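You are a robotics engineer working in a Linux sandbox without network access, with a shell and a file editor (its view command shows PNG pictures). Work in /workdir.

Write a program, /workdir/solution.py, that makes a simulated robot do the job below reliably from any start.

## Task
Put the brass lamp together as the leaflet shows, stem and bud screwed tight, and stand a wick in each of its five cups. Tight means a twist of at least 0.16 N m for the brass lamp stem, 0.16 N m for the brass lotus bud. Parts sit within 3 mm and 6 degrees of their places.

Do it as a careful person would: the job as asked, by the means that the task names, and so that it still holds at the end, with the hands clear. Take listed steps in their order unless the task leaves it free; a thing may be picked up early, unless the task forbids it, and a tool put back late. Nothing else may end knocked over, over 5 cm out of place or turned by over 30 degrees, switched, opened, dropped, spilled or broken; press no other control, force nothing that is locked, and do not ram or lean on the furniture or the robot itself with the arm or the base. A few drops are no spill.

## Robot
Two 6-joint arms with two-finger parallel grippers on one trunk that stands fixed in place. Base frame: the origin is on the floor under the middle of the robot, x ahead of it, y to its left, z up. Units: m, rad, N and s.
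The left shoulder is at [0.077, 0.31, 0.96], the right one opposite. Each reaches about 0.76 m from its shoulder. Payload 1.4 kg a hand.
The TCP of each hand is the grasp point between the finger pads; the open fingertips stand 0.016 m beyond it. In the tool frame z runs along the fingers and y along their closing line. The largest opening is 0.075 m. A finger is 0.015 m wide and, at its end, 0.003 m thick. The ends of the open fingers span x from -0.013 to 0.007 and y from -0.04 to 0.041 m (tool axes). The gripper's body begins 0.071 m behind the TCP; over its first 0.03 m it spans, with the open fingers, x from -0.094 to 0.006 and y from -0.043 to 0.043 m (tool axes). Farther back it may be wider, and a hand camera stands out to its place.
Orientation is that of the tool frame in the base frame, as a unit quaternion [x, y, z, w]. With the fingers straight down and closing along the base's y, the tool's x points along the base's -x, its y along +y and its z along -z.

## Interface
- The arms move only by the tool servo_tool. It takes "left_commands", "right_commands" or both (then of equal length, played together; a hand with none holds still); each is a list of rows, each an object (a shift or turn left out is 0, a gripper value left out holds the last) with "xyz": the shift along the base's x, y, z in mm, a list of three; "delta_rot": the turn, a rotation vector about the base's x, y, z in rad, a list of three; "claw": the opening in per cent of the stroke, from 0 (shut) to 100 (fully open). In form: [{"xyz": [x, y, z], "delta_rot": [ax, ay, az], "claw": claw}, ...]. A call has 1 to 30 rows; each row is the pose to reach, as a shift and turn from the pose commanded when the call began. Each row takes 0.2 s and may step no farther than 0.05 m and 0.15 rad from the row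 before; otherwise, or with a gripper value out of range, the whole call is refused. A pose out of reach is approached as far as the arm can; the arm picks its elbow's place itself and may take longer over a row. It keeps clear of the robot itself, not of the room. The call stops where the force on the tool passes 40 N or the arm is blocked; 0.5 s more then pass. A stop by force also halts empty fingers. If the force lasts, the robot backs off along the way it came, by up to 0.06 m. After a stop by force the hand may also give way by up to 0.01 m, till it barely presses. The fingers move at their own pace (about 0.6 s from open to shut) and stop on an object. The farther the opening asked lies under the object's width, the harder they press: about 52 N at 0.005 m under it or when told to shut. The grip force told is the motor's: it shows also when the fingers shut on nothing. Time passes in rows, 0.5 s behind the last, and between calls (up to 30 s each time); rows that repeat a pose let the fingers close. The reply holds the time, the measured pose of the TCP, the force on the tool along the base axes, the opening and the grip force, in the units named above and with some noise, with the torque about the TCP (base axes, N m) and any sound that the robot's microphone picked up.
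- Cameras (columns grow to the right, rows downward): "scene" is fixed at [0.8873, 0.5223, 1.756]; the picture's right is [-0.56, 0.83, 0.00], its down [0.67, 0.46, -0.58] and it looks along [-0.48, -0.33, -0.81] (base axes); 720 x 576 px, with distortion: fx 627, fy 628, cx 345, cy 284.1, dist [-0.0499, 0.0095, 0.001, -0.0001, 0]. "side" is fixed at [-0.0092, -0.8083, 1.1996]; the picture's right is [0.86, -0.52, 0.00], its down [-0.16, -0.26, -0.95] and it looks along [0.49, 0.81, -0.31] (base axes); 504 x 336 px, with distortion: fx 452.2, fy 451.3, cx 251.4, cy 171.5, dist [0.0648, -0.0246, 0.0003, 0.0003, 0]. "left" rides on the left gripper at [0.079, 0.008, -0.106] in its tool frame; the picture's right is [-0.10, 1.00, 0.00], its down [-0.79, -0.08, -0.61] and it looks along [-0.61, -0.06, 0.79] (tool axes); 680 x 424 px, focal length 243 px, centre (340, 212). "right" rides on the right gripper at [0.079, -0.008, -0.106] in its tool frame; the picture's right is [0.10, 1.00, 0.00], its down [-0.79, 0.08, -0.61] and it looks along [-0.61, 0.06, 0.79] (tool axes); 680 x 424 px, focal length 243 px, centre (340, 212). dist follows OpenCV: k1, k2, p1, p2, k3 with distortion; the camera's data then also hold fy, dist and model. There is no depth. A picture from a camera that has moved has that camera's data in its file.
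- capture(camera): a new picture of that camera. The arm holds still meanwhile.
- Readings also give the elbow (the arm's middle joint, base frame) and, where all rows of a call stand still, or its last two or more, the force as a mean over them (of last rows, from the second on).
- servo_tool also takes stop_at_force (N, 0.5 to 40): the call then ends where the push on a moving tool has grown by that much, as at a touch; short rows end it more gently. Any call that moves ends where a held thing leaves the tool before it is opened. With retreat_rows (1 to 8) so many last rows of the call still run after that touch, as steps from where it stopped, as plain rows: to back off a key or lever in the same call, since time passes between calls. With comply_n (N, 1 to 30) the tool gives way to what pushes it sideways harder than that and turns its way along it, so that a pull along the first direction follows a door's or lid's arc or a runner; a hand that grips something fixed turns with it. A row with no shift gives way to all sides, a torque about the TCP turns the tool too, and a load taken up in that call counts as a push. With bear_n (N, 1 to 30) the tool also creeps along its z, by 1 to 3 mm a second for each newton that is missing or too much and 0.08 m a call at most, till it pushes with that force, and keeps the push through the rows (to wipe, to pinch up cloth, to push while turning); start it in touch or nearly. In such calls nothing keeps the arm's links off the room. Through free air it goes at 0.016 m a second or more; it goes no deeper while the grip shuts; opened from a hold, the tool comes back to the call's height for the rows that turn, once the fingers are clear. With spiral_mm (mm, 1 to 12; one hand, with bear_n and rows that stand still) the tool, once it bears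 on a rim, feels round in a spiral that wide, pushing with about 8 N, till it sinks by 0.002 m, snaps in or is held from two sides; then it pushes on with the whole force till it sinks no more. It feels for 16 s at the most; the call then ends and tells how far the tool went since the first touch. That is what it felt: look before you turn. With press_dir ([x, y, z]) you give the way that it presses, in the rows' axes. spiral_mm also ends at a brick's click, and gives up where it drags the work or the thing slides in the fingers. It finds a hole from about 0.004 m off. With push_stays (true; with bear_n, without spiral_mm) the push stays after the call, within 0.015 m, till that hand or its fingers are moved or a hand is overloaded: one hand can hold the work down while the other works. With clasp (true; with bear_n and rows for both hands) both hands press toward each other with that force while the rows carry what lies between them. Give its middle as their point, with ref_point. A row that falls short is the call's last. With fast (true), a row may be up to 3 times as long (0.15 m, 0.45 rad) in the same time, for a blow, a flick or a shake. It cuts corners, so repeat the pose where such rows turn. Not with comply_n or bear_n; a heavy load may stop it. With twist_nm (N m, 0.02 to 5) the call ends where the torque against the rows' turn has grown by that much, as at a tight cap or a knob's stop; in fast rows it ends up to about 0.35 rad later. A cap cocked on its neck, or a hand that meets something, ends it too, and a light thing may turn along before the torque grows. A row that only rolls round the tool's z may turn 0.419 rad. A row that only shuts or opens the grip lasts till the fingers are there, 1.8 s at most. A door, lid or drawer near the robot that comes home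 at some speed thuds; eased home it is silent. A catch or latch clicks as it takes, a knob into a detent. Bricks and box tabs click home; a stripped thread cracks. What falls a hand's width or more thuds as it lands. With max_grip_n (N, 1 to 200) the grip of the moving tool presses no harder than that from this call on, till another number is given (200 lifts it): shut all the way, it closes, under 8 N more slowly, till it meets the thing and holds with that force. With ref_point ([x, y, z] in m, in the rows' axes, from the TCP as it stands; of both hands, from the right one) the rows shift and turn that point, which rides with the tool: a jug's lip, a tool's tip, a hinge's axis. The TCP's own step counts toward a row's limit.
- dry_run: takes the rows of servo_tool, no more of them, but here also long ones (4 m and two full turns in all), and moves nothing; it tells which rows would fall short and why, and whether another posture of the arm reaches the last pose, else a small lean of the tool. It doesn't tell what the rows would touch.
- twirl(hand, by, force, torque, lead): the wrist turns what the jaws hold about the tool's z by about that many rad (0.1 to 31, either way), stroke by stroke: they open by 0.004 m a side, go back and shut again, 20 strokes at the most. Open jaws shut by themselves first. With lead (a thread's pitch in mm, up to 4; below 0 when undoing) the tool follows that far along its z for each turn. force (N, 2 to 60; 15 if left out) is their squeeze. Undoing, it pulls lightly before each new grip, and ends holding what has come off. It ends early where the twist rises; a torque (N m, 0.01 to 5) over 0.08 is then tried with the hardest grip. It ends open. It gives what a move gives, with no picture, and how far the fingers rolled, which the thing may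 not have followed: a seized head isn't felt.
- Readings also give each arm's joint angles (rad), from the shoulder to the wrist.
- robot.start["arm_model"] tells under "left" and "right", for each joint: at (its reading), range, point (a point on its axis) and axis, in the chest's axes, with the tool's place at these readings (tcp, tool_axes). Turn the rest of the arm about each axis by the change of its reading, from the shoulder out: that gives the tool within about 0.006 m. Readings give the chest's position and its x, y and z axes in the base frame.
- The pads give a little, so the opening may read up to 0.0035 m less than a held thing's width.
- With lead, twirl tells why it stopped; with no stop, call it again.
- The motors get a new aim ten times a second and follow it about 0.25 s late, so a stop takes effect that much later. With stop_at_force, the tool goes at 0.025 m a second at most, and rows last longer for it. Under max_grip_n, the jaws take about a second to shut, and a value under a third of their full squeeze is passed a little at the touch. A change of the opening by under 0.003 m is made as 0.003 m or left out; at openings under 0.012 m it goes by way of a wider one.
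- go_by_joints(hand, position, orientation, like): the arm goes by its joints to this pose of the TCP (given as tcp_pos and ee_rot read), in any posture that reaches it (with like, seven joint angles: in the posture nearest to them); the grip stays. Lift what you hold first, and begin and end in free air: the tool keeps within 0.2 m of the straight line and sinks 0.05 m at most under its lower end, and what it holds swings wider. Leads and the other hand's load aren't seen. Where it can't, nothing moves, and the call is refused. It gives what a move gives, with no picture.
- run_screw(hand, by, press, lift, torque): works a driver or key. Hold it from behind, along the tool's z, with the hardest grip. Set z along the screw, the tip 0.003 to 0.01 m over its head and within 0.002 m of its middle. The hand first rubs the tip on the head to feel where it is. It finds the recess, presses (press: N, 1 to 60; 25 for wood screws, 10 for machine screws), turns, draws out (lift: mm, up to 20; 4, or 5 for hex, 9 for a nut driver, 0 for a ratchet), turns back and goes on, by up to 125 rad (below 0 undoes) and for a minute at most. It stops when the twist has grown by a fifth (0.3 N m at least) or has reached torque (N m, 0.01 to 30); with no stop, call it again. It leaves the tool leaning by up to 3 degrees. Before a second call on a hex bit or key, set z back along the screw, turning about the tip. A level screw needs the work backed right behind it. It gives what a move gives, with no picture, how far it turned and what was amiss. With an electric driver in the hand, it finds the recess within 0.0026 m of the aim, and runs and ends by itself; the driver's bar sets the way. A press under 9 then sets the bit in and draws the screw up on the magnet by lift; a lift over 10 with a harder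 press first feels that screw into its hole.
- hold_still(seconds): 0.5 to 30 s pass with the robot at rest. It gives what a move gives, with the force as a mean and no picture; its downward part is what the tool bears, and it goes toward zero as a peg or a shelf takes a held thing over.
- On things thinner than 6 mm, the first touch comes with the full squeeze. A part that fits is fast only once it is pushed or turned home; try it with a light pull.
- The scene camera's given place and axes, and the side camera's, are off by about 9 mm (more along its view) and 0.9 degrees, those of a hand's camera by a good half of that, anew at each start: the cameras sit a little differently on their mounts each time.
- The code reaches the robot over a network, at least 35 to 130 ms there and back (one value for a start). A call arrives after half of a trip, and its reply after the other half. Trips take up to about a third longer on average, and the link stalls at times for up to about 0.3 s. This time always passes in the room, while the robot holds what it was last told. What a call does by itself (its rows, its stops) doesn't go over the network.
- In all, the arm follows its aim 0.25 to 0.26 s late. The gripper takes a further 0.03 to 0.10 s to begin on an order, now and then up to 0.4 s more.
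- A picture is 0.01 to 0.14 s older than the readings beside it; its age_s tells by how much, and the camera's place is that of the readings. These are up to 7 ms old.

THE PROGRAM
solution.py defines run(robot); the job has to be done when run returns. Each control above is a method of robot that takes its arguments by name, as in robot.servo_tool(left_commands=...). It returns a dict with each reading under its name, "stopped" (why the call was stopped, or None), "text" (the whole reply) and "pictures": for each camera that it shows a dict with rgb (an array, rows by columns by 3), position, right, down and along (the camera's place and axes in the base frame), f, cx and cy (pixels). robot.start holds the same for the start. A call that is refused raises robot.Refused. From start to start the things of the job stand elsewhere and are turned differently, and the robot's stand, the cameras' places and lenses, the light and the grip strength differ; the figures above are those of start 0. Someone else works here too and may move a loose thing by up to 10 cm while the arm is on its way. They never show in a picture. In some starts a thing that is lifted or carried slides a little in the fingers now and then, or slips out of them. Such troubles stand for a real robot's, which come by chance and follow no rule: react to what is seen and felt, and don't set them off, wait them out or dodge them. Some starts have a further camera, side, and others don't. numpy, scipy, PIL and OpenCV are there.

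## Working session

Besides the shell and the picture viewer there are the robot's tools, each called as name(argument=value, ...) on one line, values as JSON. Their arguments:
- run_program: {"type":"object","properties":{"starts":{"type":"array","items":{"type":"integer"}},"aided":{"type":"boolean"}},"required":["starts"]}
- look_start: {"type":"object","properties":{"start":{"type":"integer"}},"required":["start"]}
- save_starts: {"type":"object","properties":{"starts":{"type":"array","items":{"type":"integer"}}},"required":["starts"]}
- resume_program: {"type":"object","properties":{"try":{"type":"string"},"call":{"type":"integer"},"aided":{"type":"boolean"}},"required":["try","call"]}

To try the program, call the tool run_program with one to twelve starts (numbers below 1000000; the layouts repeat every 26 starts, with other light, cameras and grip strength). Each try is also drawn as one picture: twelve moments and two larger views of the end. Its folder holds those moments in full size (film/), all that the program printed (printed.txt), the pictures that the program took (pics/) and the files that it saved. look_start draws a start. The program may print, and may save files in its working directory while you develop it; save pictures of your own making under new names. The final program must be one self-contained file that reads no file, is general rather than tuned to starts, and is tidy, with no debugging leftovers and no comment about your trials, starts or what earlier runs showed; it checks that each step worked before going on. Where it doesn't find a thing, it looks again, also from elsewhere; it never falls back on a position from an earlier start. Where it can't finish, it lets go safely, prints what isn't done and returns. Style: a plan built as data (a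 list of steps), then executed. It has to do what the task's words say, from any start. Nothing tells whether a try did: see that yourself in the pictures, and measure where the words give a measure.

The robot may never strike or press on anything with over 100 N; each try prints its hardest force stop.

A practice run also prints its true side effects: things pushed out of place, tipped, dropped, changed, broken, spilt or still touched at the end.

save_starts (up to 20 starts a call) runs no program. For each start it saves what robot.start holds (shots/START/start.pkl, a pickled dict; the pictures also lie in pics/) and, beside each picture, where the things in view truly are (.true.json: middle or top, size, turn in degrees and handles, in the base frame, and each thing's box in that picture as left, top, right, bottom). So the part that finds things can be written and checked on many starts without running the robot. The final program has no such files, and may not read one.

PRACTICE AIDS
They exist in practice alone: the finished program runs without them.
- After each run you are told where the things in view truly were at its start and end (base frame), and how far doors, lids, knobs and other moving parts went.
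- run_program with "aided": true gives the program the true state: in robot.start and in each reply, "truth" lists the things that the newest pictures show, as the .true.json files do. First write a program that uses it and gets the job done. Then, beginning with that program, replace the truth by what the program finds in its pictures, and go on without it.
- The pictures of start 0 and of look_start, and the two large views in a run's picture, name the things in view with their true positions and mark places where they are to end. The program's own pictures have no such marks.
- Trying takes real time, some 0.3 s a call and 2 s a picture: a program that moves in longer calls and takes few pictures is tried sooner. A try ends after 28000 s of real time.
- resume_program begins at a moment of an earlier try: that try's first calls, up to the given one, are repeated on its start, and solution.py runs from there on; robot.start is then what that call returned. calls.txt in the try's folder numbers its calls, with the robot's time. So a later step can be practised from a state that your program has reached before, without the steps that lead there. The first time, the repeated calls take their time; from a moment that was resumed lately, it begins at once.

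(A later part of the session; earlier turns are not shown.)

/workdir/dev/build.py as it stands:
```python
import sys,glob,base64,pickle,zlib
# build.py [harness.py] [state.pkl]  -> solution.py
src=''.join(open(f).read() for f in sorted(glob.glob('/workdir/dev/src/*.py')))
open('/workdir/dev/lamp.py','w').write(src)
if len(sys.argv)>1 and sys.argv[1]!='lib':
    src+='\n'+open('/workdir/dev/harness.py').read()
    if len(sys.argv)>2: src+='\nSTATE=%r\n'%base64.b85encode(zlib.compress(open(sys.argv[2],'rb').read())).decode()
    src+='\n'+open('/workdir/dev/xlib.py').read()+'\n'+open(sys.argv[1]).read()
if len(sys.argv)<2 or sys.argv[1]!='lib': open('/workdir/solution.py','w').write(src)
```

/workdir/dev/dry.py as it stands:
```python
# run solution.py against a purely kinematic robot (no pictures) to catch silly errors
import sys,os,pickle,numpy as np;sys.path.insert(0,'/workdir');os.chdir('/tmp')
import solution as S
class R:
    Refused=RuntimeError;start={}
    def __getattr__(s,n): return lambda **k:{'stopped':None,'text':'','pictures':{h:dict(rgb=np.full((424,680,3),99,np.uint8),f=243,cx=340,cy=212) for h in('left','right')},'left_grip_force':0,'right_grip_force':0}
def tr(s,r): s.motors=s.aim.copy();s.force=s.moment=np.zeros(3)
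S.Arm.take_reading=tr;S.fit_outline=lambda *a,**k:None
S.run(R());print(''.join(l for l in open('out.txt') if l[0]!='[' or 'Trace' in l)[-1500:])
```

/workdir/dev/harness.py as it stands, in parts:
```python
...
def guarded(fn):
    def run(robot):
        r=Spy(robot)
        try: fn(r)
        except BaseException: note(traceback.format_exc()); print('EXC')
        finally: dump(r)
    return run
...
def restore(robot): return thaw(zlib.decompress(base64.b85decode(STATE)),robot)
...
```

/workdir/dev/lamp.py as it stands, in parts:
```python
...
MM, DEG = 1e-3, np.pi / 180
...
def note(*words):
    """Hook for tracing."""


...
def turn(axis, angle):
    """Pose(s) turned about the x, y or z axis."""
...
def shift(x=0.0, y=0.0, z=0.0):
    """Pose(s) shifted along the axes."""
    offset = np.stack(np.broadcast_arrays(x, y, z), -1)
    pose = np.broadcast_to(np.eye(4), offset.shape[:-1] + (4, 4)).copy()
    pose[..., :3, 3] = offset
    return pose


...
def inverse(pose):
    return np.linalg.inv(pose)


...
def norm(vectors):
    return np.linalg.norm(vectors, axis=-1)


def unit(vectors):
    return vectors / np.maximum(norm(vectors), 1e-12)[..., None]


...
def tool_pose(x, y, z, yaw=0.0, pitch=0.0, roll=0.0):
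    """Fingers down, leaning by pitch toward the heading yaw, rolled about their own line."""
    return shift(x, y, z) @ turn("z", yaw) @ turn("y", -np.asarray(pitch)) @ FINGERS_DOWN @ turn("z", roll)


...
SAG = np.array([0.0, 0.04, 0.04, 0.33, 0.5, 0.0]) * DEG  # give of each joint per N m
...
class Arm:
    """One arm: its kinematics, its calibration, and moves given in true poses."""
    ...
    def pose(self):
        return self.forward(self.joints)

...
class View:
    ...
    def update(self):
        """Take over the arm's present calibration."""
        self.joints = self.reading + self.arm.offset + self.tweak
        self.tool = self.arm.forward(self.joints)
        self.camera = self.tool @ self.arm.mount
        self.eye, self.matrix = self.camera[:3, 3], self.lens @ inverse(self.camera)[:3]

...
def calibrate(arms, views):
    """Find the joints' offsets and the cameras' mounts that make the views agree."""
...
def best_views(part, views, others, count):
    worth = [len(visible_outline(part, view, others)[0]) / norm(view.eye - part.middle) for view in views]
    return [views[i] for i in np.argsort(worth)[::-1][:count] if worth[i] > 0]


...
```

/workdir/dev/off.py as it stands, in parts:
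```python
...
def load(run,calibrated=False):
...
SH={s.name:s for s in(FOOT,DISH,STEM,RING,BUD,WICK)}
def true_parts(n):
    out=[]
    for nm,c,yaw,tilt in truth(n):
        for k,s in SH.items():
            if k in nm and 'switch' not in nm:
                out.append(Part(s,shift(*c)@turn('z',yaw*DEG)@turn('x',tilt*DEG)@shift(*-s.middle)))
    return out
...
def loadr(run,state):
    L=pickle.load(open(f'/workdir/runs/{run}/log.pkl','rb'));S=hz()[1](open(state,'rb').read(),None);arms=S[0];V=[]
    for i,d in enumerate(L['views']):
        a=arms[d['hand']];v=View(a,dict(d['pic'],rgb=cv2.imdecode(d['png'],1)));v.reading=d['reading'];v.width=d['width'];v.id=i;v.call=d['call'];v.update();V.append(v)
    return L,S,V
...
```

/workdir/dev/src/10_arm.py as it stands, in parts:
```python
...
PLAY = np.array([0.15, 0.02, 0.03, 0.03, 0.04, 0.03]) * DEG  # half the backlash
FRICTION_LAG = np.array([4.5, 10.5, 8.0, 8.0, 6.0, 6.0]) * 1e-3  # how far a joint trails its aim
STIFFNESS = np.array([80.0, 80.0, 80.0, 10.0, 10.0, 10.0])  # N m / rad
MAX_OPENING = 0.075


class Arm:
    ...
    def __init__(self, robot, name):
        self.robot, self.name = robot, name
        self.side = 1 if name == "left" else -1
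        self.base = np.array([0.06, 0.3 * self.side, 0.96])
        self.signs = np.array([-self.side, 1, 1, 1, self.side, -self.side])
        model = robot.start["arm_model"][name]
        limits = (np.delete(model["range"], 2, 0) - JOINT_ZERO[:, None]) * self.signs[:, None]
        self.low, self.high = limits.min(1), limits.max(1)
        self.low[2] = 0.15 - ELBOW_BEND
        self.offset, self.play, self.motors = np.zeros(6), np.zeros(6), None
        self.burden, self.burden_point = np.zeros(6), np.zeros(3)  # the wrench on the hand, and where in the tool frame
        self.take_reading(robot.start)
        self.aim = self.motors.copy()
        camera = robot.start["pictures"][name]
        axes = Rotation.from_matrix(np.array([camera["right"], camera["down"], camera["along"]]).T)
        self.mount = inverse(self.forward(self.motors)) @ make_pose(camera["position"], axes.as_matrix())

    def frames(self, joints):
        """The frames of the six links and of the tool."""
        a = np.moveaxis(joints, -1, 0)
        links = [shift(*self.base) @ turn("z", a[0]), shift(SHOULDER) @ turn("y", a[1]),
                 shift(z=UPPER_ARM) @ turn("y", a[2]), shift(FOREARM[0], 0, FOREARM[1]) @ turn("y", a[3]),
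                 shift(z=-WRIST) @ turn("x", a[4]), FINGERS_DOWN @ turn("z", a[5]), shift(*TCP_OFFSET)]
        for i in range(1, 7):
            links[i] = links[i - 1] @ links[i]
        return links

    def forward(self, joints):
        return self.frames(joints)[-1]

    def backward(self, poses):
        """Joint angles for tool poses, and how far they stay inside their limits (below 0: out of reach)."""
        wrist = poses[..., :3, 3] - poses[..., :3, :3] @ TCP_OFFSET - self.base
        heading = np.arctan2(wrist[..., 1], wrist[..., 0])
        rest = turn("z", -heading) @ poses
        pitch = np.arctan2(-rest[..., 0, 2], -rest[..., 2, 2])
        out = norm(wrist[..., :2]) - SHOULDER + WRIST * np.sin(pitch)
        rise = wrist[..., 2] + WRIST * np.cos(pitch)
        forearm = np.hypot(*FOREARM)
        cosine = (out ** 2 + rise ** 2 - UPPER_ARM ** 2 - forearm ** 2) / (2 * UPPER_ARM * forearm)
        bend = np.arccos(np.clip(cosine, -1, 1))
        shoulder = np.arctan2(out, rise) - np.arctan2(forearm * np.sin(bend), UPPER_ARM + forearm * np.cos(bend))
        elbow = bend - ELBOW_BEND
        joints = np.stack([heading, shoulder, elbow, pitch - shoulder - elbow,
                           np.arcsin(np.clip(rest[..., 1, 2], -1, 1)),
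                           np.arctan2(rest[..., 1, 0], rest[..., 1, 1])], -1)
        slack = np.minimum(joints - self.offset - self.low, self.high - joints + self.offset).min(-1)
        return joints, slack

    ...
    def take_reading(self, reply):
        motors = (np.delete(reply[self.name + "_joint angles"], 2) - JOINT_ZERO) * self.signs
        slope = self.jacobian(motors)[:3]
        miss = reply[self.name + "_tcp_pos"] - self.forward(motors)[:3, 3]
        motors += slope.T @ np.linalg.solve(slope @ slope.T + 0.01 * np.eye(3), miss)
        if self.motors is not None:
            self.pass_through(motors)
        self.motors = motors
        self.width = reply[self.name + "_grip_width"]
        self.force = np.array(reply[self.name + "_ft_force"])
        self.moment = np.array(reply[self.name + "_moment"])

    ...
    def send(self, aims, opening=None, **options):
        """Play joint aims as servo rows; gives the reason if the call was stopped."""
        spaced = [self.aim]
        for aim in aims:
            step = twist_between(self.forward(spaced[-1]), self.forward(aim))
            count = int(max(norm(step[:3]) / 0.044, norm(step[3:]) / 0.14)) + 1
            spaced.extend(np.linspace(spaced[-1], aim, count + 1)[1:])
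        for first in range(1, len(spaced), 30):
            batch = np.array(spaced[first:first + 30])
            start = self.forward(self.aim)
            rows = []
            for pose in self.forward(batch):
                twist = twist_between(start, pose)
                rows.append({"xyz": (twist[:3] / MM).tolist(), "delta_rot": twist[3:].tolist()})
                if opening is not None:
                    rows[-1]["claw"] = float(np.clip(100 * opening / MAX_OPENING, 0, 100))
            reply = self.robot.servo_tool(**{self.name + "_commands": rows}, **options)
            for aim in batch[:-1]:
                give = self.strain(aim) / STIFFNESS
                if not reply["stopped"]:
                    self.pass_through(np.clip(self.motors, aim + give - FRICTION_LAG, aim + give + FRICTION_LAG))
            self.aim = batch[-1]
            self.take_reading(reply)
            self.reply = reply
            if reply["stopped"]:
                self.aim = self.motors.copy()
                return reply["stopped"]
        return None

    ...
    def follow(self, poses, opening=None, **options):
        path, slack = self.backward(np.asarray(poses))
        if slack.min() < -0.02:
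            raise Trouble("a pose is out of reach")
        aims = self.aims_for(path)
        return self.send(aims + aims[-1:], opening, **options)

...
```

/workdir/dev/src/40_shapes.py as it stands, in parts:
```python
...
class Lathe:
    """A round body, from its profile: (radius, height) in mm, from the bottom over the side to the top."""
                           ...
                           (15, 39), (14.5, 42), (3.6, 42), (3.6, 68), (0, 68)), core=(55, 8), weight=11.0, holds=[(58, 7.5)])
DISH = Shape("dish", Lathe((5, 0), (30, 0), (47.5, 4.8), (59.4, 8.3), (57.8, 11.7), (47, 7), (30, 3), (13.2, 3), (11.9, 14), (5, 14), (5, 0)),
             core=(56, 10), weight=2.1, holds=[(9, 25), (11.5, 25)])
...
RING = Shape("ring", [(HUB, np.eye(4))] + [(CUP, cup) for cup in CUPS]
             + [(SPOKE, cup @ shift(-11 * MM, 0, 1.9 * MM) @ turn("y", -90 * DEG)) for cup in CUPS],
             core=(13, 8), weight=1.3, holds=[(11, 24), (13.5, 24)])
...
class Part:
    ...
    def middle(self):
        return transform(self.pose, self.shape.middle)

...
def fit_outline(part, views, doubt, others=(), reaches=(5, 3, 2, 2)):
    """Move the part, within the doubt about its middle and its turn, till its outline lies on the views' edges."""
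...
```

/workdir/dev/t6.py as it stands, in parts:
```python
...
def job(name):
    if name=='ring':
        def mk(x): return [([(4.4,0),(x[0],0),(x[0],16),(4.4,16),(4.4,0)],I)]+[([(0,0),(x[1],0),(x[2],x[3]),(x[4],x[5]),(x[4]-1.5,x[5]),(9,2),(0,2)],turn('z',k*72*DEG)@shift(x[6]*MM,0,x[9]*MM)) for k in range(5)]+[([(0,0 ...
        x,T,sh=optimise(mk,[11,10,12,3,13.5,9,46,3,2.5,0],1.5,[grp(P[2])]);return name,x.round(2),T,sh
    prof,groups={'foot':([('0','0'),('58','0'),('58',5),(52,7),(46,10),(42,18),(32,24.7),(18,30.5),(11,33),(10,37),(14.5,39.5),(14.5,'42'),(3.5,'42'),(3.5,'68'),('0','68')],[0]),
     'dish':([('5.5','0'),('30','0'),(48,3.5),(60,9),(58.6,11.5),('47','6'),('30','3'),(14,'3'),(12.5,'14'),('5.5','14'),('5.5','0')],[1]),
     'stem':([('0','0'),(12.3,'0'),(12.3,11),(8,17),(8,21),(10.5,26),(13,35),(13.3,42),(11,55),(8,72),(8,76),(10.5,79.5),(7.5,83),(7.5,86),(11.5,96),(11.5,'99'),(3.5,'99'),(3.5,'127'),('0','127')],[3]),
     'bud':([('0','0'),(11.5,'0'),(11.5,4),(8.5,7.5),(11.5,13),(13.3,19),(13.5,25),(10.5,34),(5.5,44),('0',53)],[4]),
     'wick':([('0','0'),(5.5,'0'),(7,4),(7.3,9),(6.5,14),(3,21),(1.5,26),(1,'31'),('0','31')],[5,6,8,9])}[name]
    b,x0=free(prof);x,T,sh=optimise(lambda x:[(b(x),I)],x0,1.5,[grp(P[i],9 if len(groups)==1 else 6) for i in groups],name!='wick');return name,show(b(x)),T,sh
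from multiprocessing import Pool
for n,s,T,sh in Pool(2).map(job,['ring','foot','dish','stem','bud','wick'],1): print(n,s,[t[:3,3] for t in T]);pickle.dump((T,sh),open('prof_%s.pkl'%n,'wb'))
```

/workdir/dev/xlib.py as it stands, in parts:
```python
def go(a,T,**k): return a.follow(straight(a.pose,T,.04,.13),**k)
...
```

View /workdir/v/a.png

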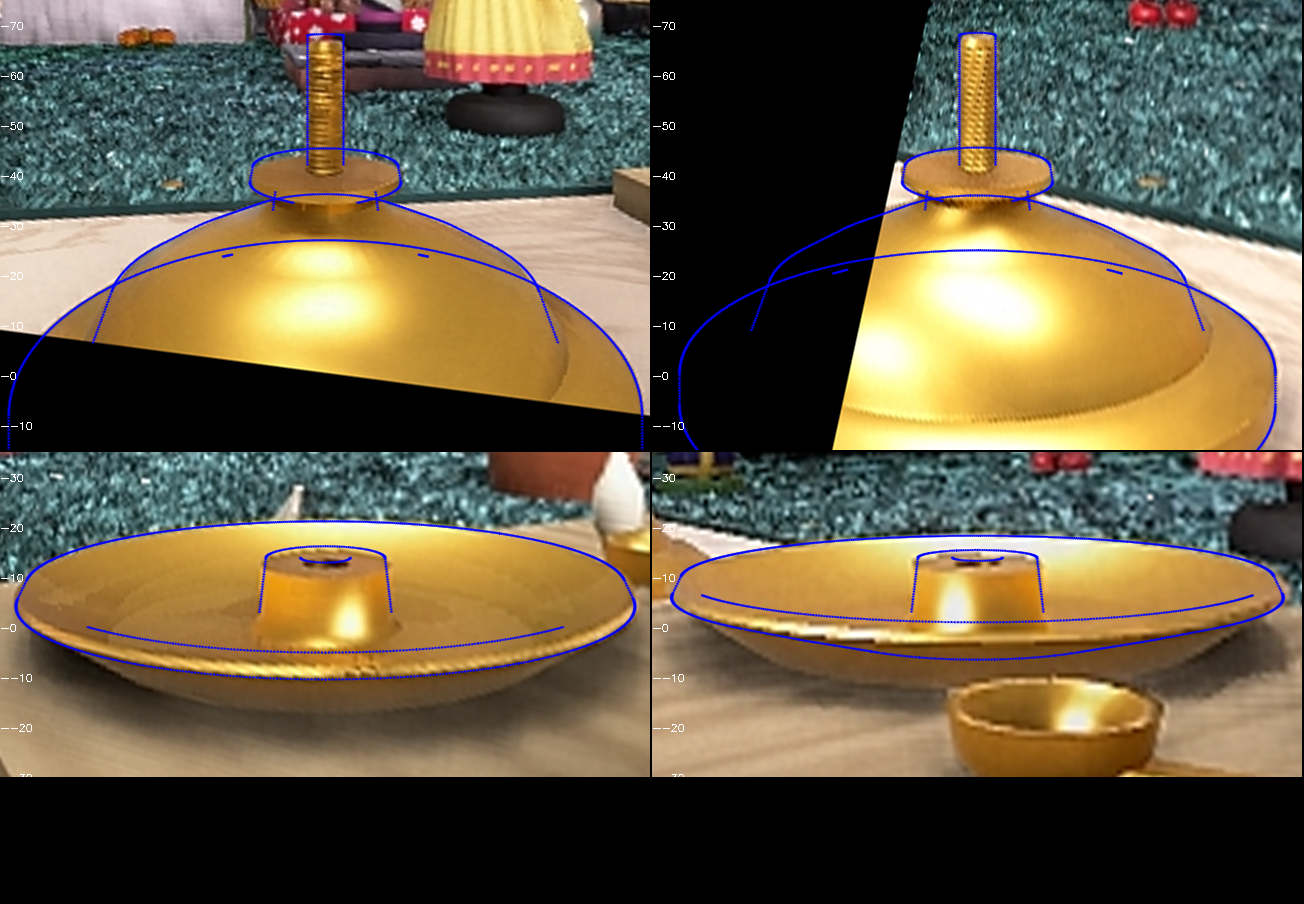

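```bash
cd /workdir/dev && python - <<'E'
s=open('t6.py').read()
s=s.replace("('30','0'),(48,3.5),(60,9),(58.6,11.5),('47','6'),('30','3')","(45,'0'),(54,5),(60,10.5),(59,12),('52','7'),('44','3')").replace("['ring','foot','dish','stem','bud','wick']","['dish']")
open('t6.py','w').write(s)
E
export OMP_NUM_THREADS=1 OPENBLAS_NUM_THREADS=1; python t6.py; cat cal2.py; grep -n "base" glob5.py | head; tail -25 glob5.py
```

```text
pts 1090 med 0.12 shift rms [0.341 0.596 0.539]
dish (5.5, 0), (45.3, 0), (53.4, 5.9), (59.9, 9.6), (59.3, 11.3), (52, 7), (44, 3), (13, 3), (12.2, 14), (5.5, 14), (5.5, 0) [array([ 0.437, -0.013,  0.764])]
from off import *
def one(run):
    L,arms,V=load(run);V=V[:17];nom={h:a.mount.copy() for h,a in arms.items()};log=[];lamp.note=lambda *w:log.append(w)
    t=time.time();F,M,W=calibrate(list(arms.values()),V);sd=np.sqrt(np.diag(np.linalg.inv(W)))
    o='%s %.0fs %s %s %s'%(run[9:],time.time()-t,log[15][2:],log[20][2:],log[-1][2:])
    o=o.replace('np.int64','')
    for k,(h,a) in enumerate(arms.items()):
        m=twist_between(nom[h],a.mount);o+='\n    %s %s %s sd %s %s'%((a.offset/DEG).round(2),(m[:3]/MM).round(1),(m[3:]/DEG).round(2),(sd[12*k+2:12*k+4]/DEG).round(2),(sd[12*k+6:12*k+9]/MM).round(1))
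    pickle.dump(({h:(a.offset,a.mount) for h,a in arms.items()},[v.tweak for v in V],M[1],F[1]),open(f'/workdir/dev/cal_{run}.pkl','wb'))
    return o
if __name__=='__main__':
    from multiprocessing import Pool
    for o in Pool(2).map(one,sys.argv[1:] or RUNS): print(o)
18:        E=np.concatenate([np.vstack([np.cross(f[:3,:3].T,c[:3,3]-f[:3,3]).T,f[:3,:3]]) for f in [shift(*a.base)]+fr[:5]],1);Tt=np.concatenate([np.vstack([f[:3,:3],np.zeros((3,3))]) for f in [shift(*a.base)]+fr[:5]],1)
    Hs=0;bs=0;cost=0;keep=[];G=glob(P[0]['rows'][0]).shape[1]
    for p in P:
        m=extra(p['rows'][0]).shape[1];k=12+m;n=G+2*k+102;D=np.zeros((17,6,n));d0=np.zeros((17,6))
        for i,r in enumerate(p['rows']):
            o=G+k*r['k'];J=r['J']
            D[i,:,:G]=glob(r);D[i,:,o:o+k]=np.c_[J*2*DEG,r['R']*np.r_[np.array([.3,.4,.3])*MM,np.array([.2,.3,.3])*DEG],extra(r)];D[i,:,G+2*k+6*i:G+6+2*k+6*i]=J*tw*DEG
            d0[i]=-J@(r['tw']+p['off'][r['k']])-r['R']@p['dm'][r['k']]
        D=D.reshape(-1,n);d0=d0.ravel();W=np.r_[np.zeros(G),np.ones(n-G)];S=p['S']*.4;g=p['g']*.4
        H=D.T@S@D+np.diag(W);b=D.T@(S@d0+g);c=d0@S@d0+2*g@d0
        Hi=np.linalg.inv(H[G:,G:]);Hs=Hs+H[:G,:G]-H[:G,G:]@Hi@H[G:,:G];bs=bs+b[:G]-H[:G,G:]@Hi@b[G:]
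        cost+=c-b[G:]@Hi@b[G:]+np.linalg.slogdet(H[G:,G:])[1];keep.append((Hi,H,b))
    x=-np.linalg.solve(Hs+np.eye(G),bs);cost+=bs@x
    X=np.array([-Hi@(b[G:]+H[G:,:G]@x) for Hi,H,b in keep])
    print(name,'cost %.0f'%cost,'tw',(X[:,2*k:].reshape(-1,6).std(0)*tw).round(3),'sag',(SAG/DEG+x[:6]).round(2),'\n    ',x[6:].round(2),'off',(X[:,:2*k].reshape(-1,k)[:,:6].mean(0)*2).round(2))
sag=lambda r:r['J']*r['tau']*DEG
com=lambda r:np.concatenate([r['J'][:,3:]*r['CM'][k,3:] for k in range(3)],1)*.3*DEG
tilt=lambda r:r['E'][:,:2]*[r['side'],1]*DEG
fit('sag',sag)
fit('com',lambda r:np.c_[sag(r),com(r)])
fit('tilt',lambda r:np.c_[sag(r),tilt(r),r['E'][:,:1]*DEG])
fit('both',lambda r:np.c_[sag(r),tilt(r),com(r)])
fit('gain',lambda r:np.c_[sag(r),r['J']*r['q']*.01])
fit('gain+tilt',lambda r:np.c_[sag(r),tilt(r),r['J']*r['q']*.01])
fit('geom+tilt',lambda r:np.c_[sag(r),tilt(r),r['G']*MM])
fit('play+tilt',lambda r:np.c_[sag(r),tilt(r),r['J']*r['play']*.1*DEG])
```

```bash
cd /workdir/dev && python - <<'E'
p='src/40_shapes.py';s=open(p).read()
s=s.replace("Lathe((5, 0), (30, 0), (47.5, 4.8), (59.4, 8.3), (57.8, 11.7), (47, 7), (30, 3), (13.2, 3), (11.9, 14), (5, 14), (5, 0))","Lathe((5, 0), (45.3, 0), (53.4, 5.7), (59.9, 9.6), (59.3, 11.3), (52, 7.5), (44, 3), (13, 3), (12.2, 14), (5, 14), (5, 0))")
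open(p,'w').write(s)
E
python build.py lib; cat > t7.py <<'E'
from off import *
OLD=SAG.copy();fr=Arm.frames
def job(cfg):
    pitch,sag=cfg;lamp.SAG[:]=OLD;Arm.frames=fr
    L,arms,V=load('007_start8');V=V[:17];L2,S,W=loadr('014_start8','s8.pkl')
    for v in W: v.arm=arms[v.arm.name]
    for v in V+W: lamp.SAG[:]=OLD;s=v.arm.sag(v.reading);lamp.SAG[:]=np.array(sag)*DEG;v.reading=v.reading-s+v.arm.sag(v.reading)
    T=shift(.06,0,.96)@turn('y',pitch*DEG)@shift(-.06,0,-.96);Arm.frames=lambda s,j:[T@f for f in fr(s,j)]
    calibrate(list(arms.values()),V)
    for v in W: v.update()
    P=[Part(SH[n],p) for n,p,m in pickle.load(open('det14.pkl','rb'))];E=[];Z=[];out=''
    for p in P:
        o=[q for q in P if q is not p];vs=best_views(p,W,o,7);fit_outline(p,vs+best_views(p,V,o,4),[.02,.02,.02,.1,.1,.1],o,(8,6,4,3,2));e=[]
        for v in vs:
            q=Part(p.shape,p.pose.copy());fit_outline(q,[v],[.003,.003,.003,.002,.002,.002],o,(5,4,3,2));d=q.middle-p.middle;u=unit(p.middle-v.eye);E.append(norm(d-u*(d@u)))
        out+=' %s %.1f'%(p.shape.name[0],p.pose[2,3]*1e3)+('(%.0f,%.0f)'%tuple(p.pose[:2,2]*1e3) if p.shape.brass and p.tilt<.2 else '')
    T=true_parts(8);A=np.array([p.middle[:2] for p in P if p.shape is not RING]);B=np.array([min(T,key=lambda q:norm(q.middle-p.middle)).middle[:2] for p in P if p.shape is not RING]);a,b=A@[1,1j],B@[1,1j];r=((b-b.mean())*(a-a.mean()).conj()).sum()
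    return cfg,'lat rms %.2f'%(np.sqrt(np.mean(np.square(E)))*1e3),'scale %.4f'%(abs(r)/(abs(a-a.mean())**2).sum()),'res %.2f'%(abs((a-a.mean())*r/abs(r)+b.mean()-b).mean()*1e3),out
from multiprocessing import Pool
for r in Pool(2).map(job,[(p,s) for p in(0,-.56,.56) for s in([0,.04,.04,.33,.5,0],[0,.04,0,.33,1.4,0])],1): print(*r)
E
export OMP_NUM_THREADS=1 OPENBLAS_NUM_THREADS=1; time python t7.py
```

```text
(0, [0, 0.04, 0.04, 0.33, 0.5, 0]) lat rms 0.95 scale 0.9975 res 0.60  f 749.6(8,4) d 763.2(9,1) r 763.2(12,-5) s 762.5(12,-6) b 775.2 w 763.2 w 762.1 w 753.3 w 763.8 w 758.7
(0, [0, 0.04, 0, 0.33, 1.4, 0]) lat rms 1.07 scale 0.9973 res 0.64  f 749.4(8,2) d 762.9(11,3) r 763.0(13,-4) s 762.1(11,-4) b 774.7 w 762.9 w 761.5 w 752.8 w 763.4 w 758.0
(-0.56, [0, 0.04, 0.04, 0.33, 0.5, 0]) lat rms 0.74 scale 0.9955 res 0.69  f 750.2(1,5) d 763.9(2,0) r 763.8(4,-4) s 763.7(7,-2) b 776.4 w 764.0 w 763.1 w 754.2 w 763.9 w 758.2
(-0.56, [0, 0.04, 0, 0.33, 1.4, 0]) lat rms 0.81 scale 0.9955 res 0.72  f 749.9(1,4) d 763.6(3,0) r 763.4(5,-4) s 763.3(7,-2) b 775.8 w 763.5 w 762.4 w 754.0 w 763.5 w 757.6
(0.56, [0, 0.04, 0.04, 0.33, 0.5, 0]) lat rms 1.31 scale 0.9997 res 0.72  f 749.2(16,1) d 762.6(18,0) r 762.7(17,-6) s 761.3(15,-11) b 773.9 w 762.4 w 760.6 w 753.1 w 763.7 w 758.8
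(0.56, [0, 0.04, 0, 0.33, 1.4, 0]) lat rms 1.48 scale 0.9990 res 0.73  f 748.8(15,-3) d 762.4(21,1) r 762.8(17,-4) s 761.1(15,-9) b 773.4 w 762.3 w 759.8 w 751.8 w 763.4 w 758.3
real	0m37.320s
user	1m11.067s
sys	0m1.975s
```

```bash
cd /workdir/dev && python - <<'E'
p='src/10_arm.py';s=open(p).read()
s=s.replace('''MAX_OPENING = 0.075
''','''STAND_LEAN = shift(0.06, 0, 0.96) @ turn("y", -0.56 * DEG) @ shift(-0.06, 0, -0.96)  # the readings leave it out
MAX_OPENING = 0.075
''')
s=s.replace("np.array([4.5, 10.5, 8.0, 8.0, 6.0, 6.0])","np.array([4.6, 9.6, 9.9, 7.9, 7.3, 7.1])")
s=s.replace("self.mount = inverse(self.forward(self.motors))","self.mount = inverse(self.as_read(self.motors))")
s=s.replace('links = [shift(*self.base) @ turn("z", a[0])','links = [STAND_LEAN @ shift(*self.base) @ turn("z", a[0])')
s=s.replace('''    def backward(self, poses):''','''    def as_read(self, motors):
        return inverse(STAND_LEAN) @ self.forward(motors)

    def backward(self, poses):''')
s=s.replace('''        wrist = poses[..., :3, 3] - poses''','''        poses = inverse(STAND_LEAN) @ poses
        wrist = poses[..., :3, 3] - poses''')
s=s.replace('''"_tcp_pos"] - self.forward(motors)''','''"_tcp_pos"] - self.as_read(motors)''')
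s=s.replace("start = self.forward(self.aim)","start = self.as_read(self.aim)").replace("for pose in self.forward(batch):","for pose in self.as_read(batch):")
open(p,'w').write(s)
E
cat > x_f1.py <<'E'
def main(robot):
    arms,P=restore(robot)[:2];r,l=arms['right'],arms['left']
    go(r,tool_pose(.3,-.3,1.0,0,.2))
    def err(a,T): return (a.pose[:3,3]-T[:3,3])*1e3
    def peck(a,T,c,rise,step):
        U=shift(*c)@T;a.follow([shift(z=h)@U for h in np.r_[rise/2,rise,rise,np.arange(rise-step,-1e-6,-step)]]);return err(a,T)
    for a,s in[(r,(.45,-.3,.87,0,.26)),(r,(.62,-.32,.9,0,.8)),(r,(.33,-.28,.93,.5,1.1)),(l,(.40,.10,.90,-.5,.26)),(l,(.55,.1,.9,-.4,.8))]:
        T=tool_pose(*s);go(a,shift(z=.06)@T);go(a,T);note('POSE',a.name,s,err(a,T).round(1))
        for rise,step in((.024,.004),(.016,.002),(.03,.01)):
            c=np.zeros(3);o=[]
            for k in range(5):
                e=peck(a,T,c,rise,step);o.append(str(e.round(1)))
                if k: c-=e*MM
            note(rise,step,' '.join(o))
        go(a,shift(z=.08)@T)
run=guarded(main)
E
python build.py x_f1.py s8.pkl && python dry.py
```

```text
(no output)
```

resume_program(try="007_start8", call=36)

```text
start 8: the program ran to its end; ended at 270 s after 91 calls; force stops 0; side effects: none; picture: runs/015_start8/film.png
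truly, at the start (base frame, m): brass lamp foot middle [0.419, 0.18, 0.784], turned 116.0 degrees; brass drip dish middle [0.445, -0.01, 0.771], turned -90.0 degrees; five-cup lamp ring middle [0.405, -0.13, 0.772], turned -90.0 degrees; cotton wick middle [0.374, -0.24, 0.779], turned -162.0 degrees; cotton wick middle [0.493, -0.134, 0.779], turned -36.0 degrees; cotton wick middle [0.344, -0.02, 0.779], turned -144.0 degrees; cotton wick middle [0.525, -0.041, 0.768], turned -89.0 degrees; cotton wick middle [0.265, -0.141, 0.756], turned 91.0 degrees; brass lamp stem middle [0.475, -0.21, 0.827], turned -90.0 degrees; brass lotus bud middle [0.413, -0.226, 0.777], turned 22.0 degrees; sponge middle [0.35, -0.59, 0.766]; lamp parts board middle [0.405, -0.095, 0.762], turned -90.0 degrees; yellow sari doll middle [0.642, 0.051, 0.841], turned 90.0 degrees; lights switch middle [0.625, -0.476, 0.802], turned to 24.0 degrees (shut 0.0, open 24.0); carousel switch middle [0.624, -0.429, 0.802], turned to -0.0 degrees (shut 0.0, open 24.0); speed dial middle [0.625, -0.543, 0.813], turned to 60.0 degrees (shut 0.0, open 120.0)
truly, at the end (base frame, m): brass lamp foot middle [0.419, 0.18, 0.784], turned 116.0 degrees; brass drip dish middle [0.445, -0.01, 0.771], turned -90.0 degrees; five-cup lamp ring middle [0.405, -0.13, 0.772], turned -90.0 degrees; cotton wick middle [0.374, -0.24, 0.779], turned -162.0 degrees; cotton wick middle [0.493, -0.134, 0.779], turned -36.0 degrees; cotton wick middle [0.344, -0.02, 0.779], turned -144.0 degrees; cotton wick middle [0.525, -0.041, 0.768], turned -89.0 degrees; cotton wick middle [0.265, -0.141, 0.756], turned 91.0 degrees; brass lamp stem middle [0.475, -0.21, 0.827], turned -90.0 degrees; brass lotus bud middle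 [0.413, -0.226, 0.777], turned 22.0 degrees; yellow sari doll middle [0.642, 0.051, 0.841], turned 90.0 degrees; blue-frocked doll rider middle [0.806, 0.109, 0.868], turned to -0.0 degrees (shut -70.0, open 70.0); rose-frocked doll rider middle [0.806, 0.028, 0.868], turned to -0.0 degrees (shut -70.0, open 70.0); umbrella ride canopy middle [0.862, 0.069, 1.041], turned to -0.0 degrees (shut 0.0, open 360.0); lamp parts board middle [0.405, -0.095, 0.762], turned -90.0 degrees; clay dancer figurine middle [0.591, 0.387, 0.823], turned 2.0 degrees
truly, parts that move: lights switch turns from 0 (shut) to 24 (open) degrees: 24 at the start, 24 to 24 on the way, 24 at the end; carousel switch turns from 0 (shut) to 24 (open) degrees: -0 at the start, -0 to -0 on the way, -0 at the end; speed dial turns from 0 (shut) to 120 (open) degrees: 60 at the start, 60 to 60 on the way, 60 at the end; blonde doll's left arm turns from 0 (shut) to 130 (open) degrees: 6 at the start, 6 to 6 on the way, 6 at the end; blonde doll's right arm turns from 0 (shut) to 130 (open) degrees: 62 at the start, 62 to 62 on the way, 62 at the end; blue-frocked doll rider turns from -70 (shut) to 70 (open) degrees: -0 at the start, -0 to -0 on the way, -0 at the end; rose-frocked doll rider turns from -70 (shut) to 70 (open) degrees: -0 at the start, -0 to -0 on the way, -0 at the end; canopy tassel turns from -60 (shut) to 60 (open) degrees: 0 at the start, 0 to 0 on the way, 0 at the end
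```

```bash
cd /workdir && cat runs/015_start8/out.txt
```

```text
[3] POSE right (0.45, -0.3, 0.87, 0, 0.26) [-0.3 -0.2  0.1]
[8] 0.024 0.004 [-0.5 -0.2  0.3] [-0.5 -0.2 -0.4] [-0.9 -0.  -0.1] [0.5 0.  0.4] [0.1 0.2 0. ]
[13] 0.016 0.002 [-0.7  0.4  0.2] [-0.8  0.2 -0. ] [-0.1  0.   0.1] [ 0.4  0.  -0.1] [-0.3 -0.1 -0.4]
[18] 0.03 0.01 [-1.1  0.1 -0.8] [-0.6  0.4 -0.2] [-0.9  0.2 -0.6] [ 0.  -0.4  0.5] [0.8 0.3 0.5]
[21] POSE right (0.62, -0.32, 0.9, 0, 0.8) [-0.7  0.2  0.8]
[26] 0.024 0.004 [-0.3  0.4  1. ] [-0.4  0.3  1.7] [-0.3  0.1 -0.6] [ 0.2  0.5 -0.2] [-0.2  0.1 -0.7]
[31] 0.016 0.002 [-1.6  0.3 -1.1] [-1.4  0.3 -0.5] [0.6 0.2 0.7] [ 0.3 -0.   0.4] [-0.1 -0.   0.3]
[36] 0.03 0.01 [-0.2  0.1  0.9] [-0.6  0.1  0.9] [-0.   0.1  2. ] [ 0.7  0.1 -0.8] [-0.4  0.  -0.8]
[39] POSE right (0.33, -0.28, 0.93, 0.5, 1.1) [-0.1  0.2 -1. ]
[44] 0.024 0.004 [-0.8  0.3 -1.5] [-1.   0.4 -2. ] [ 0.3 -0.  -0.7] [-1.   0.1  0.7] [0.7 0.2 0.4]
[49] 0.016 0.002 [-0.7  0.9 -2.1] [-1.   1.1 -2.5] [-0.5 -0.2  0.8] [ 0.1  0.1 -0.2] [ 0.4 -0.6 -0.5]
[54] 0.03 0.01 [-1.6  0.4 -1.7] [-1.3  0.3 -1.6] [ 0.9 -0.1  0.3] [-0.6  0.2 -0. ] [-0.5 -0.1  0. ]
[57] POSE left (0.4, 0.1, 0.9, -0.5, 0.26) [-0.   0.5  0.7]
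[62] 0.024 0.004 [-0.6  0.7 -0. ] [-0.3  0.5  0.1] [-0.3  0.2 -0.4] [ 0.3 -0.2  0.2] [ 0.5 -0.2  0.3]
[67] 0.016 0.002 [-0.8  0.5 -1.4] [-1.2  0.7 -0.9] [ 0.4 -0.2  1. ] [ 0.2 -0.1  0.1] [ 0.2 -0.1 -0.3]
[72] 0.03 0.01 [-0.2  0.2 -0.2] [-0.5  0.4 -0.6] [-0.5  0.4  0.4] [0.1 0.  0.2] [ 0.6 -0.3  0.3]
[75] POSE left (0.55, 0.1, 0.9, -0.4, 0.8) [-0.4  0.6  1. ]
[80] 0.024 0.004 [-0.4  0.5  0.2] [-1.1  0.3 -0.2] [ 0.4 -0.3  0.2] [-0.3 -0.   0.6] [-0.2 -0.4  0.4]
[85] 0.016 0.002 [-0.7  0.6  1. ] [-0.7  0.1  0.8] [-0.4 -0.  -0.3] [ 0.8 -0.1  0.2] [-0.8  0.7 -0.5]
[90] 0.03 0.01 [-0.3  0.2  0.5] [-0.3  0.5  0.5] [-0.2  0.5 -0.3] [ 0.  -0.6  1.2] [-0.5 -0.3  0.3]
```

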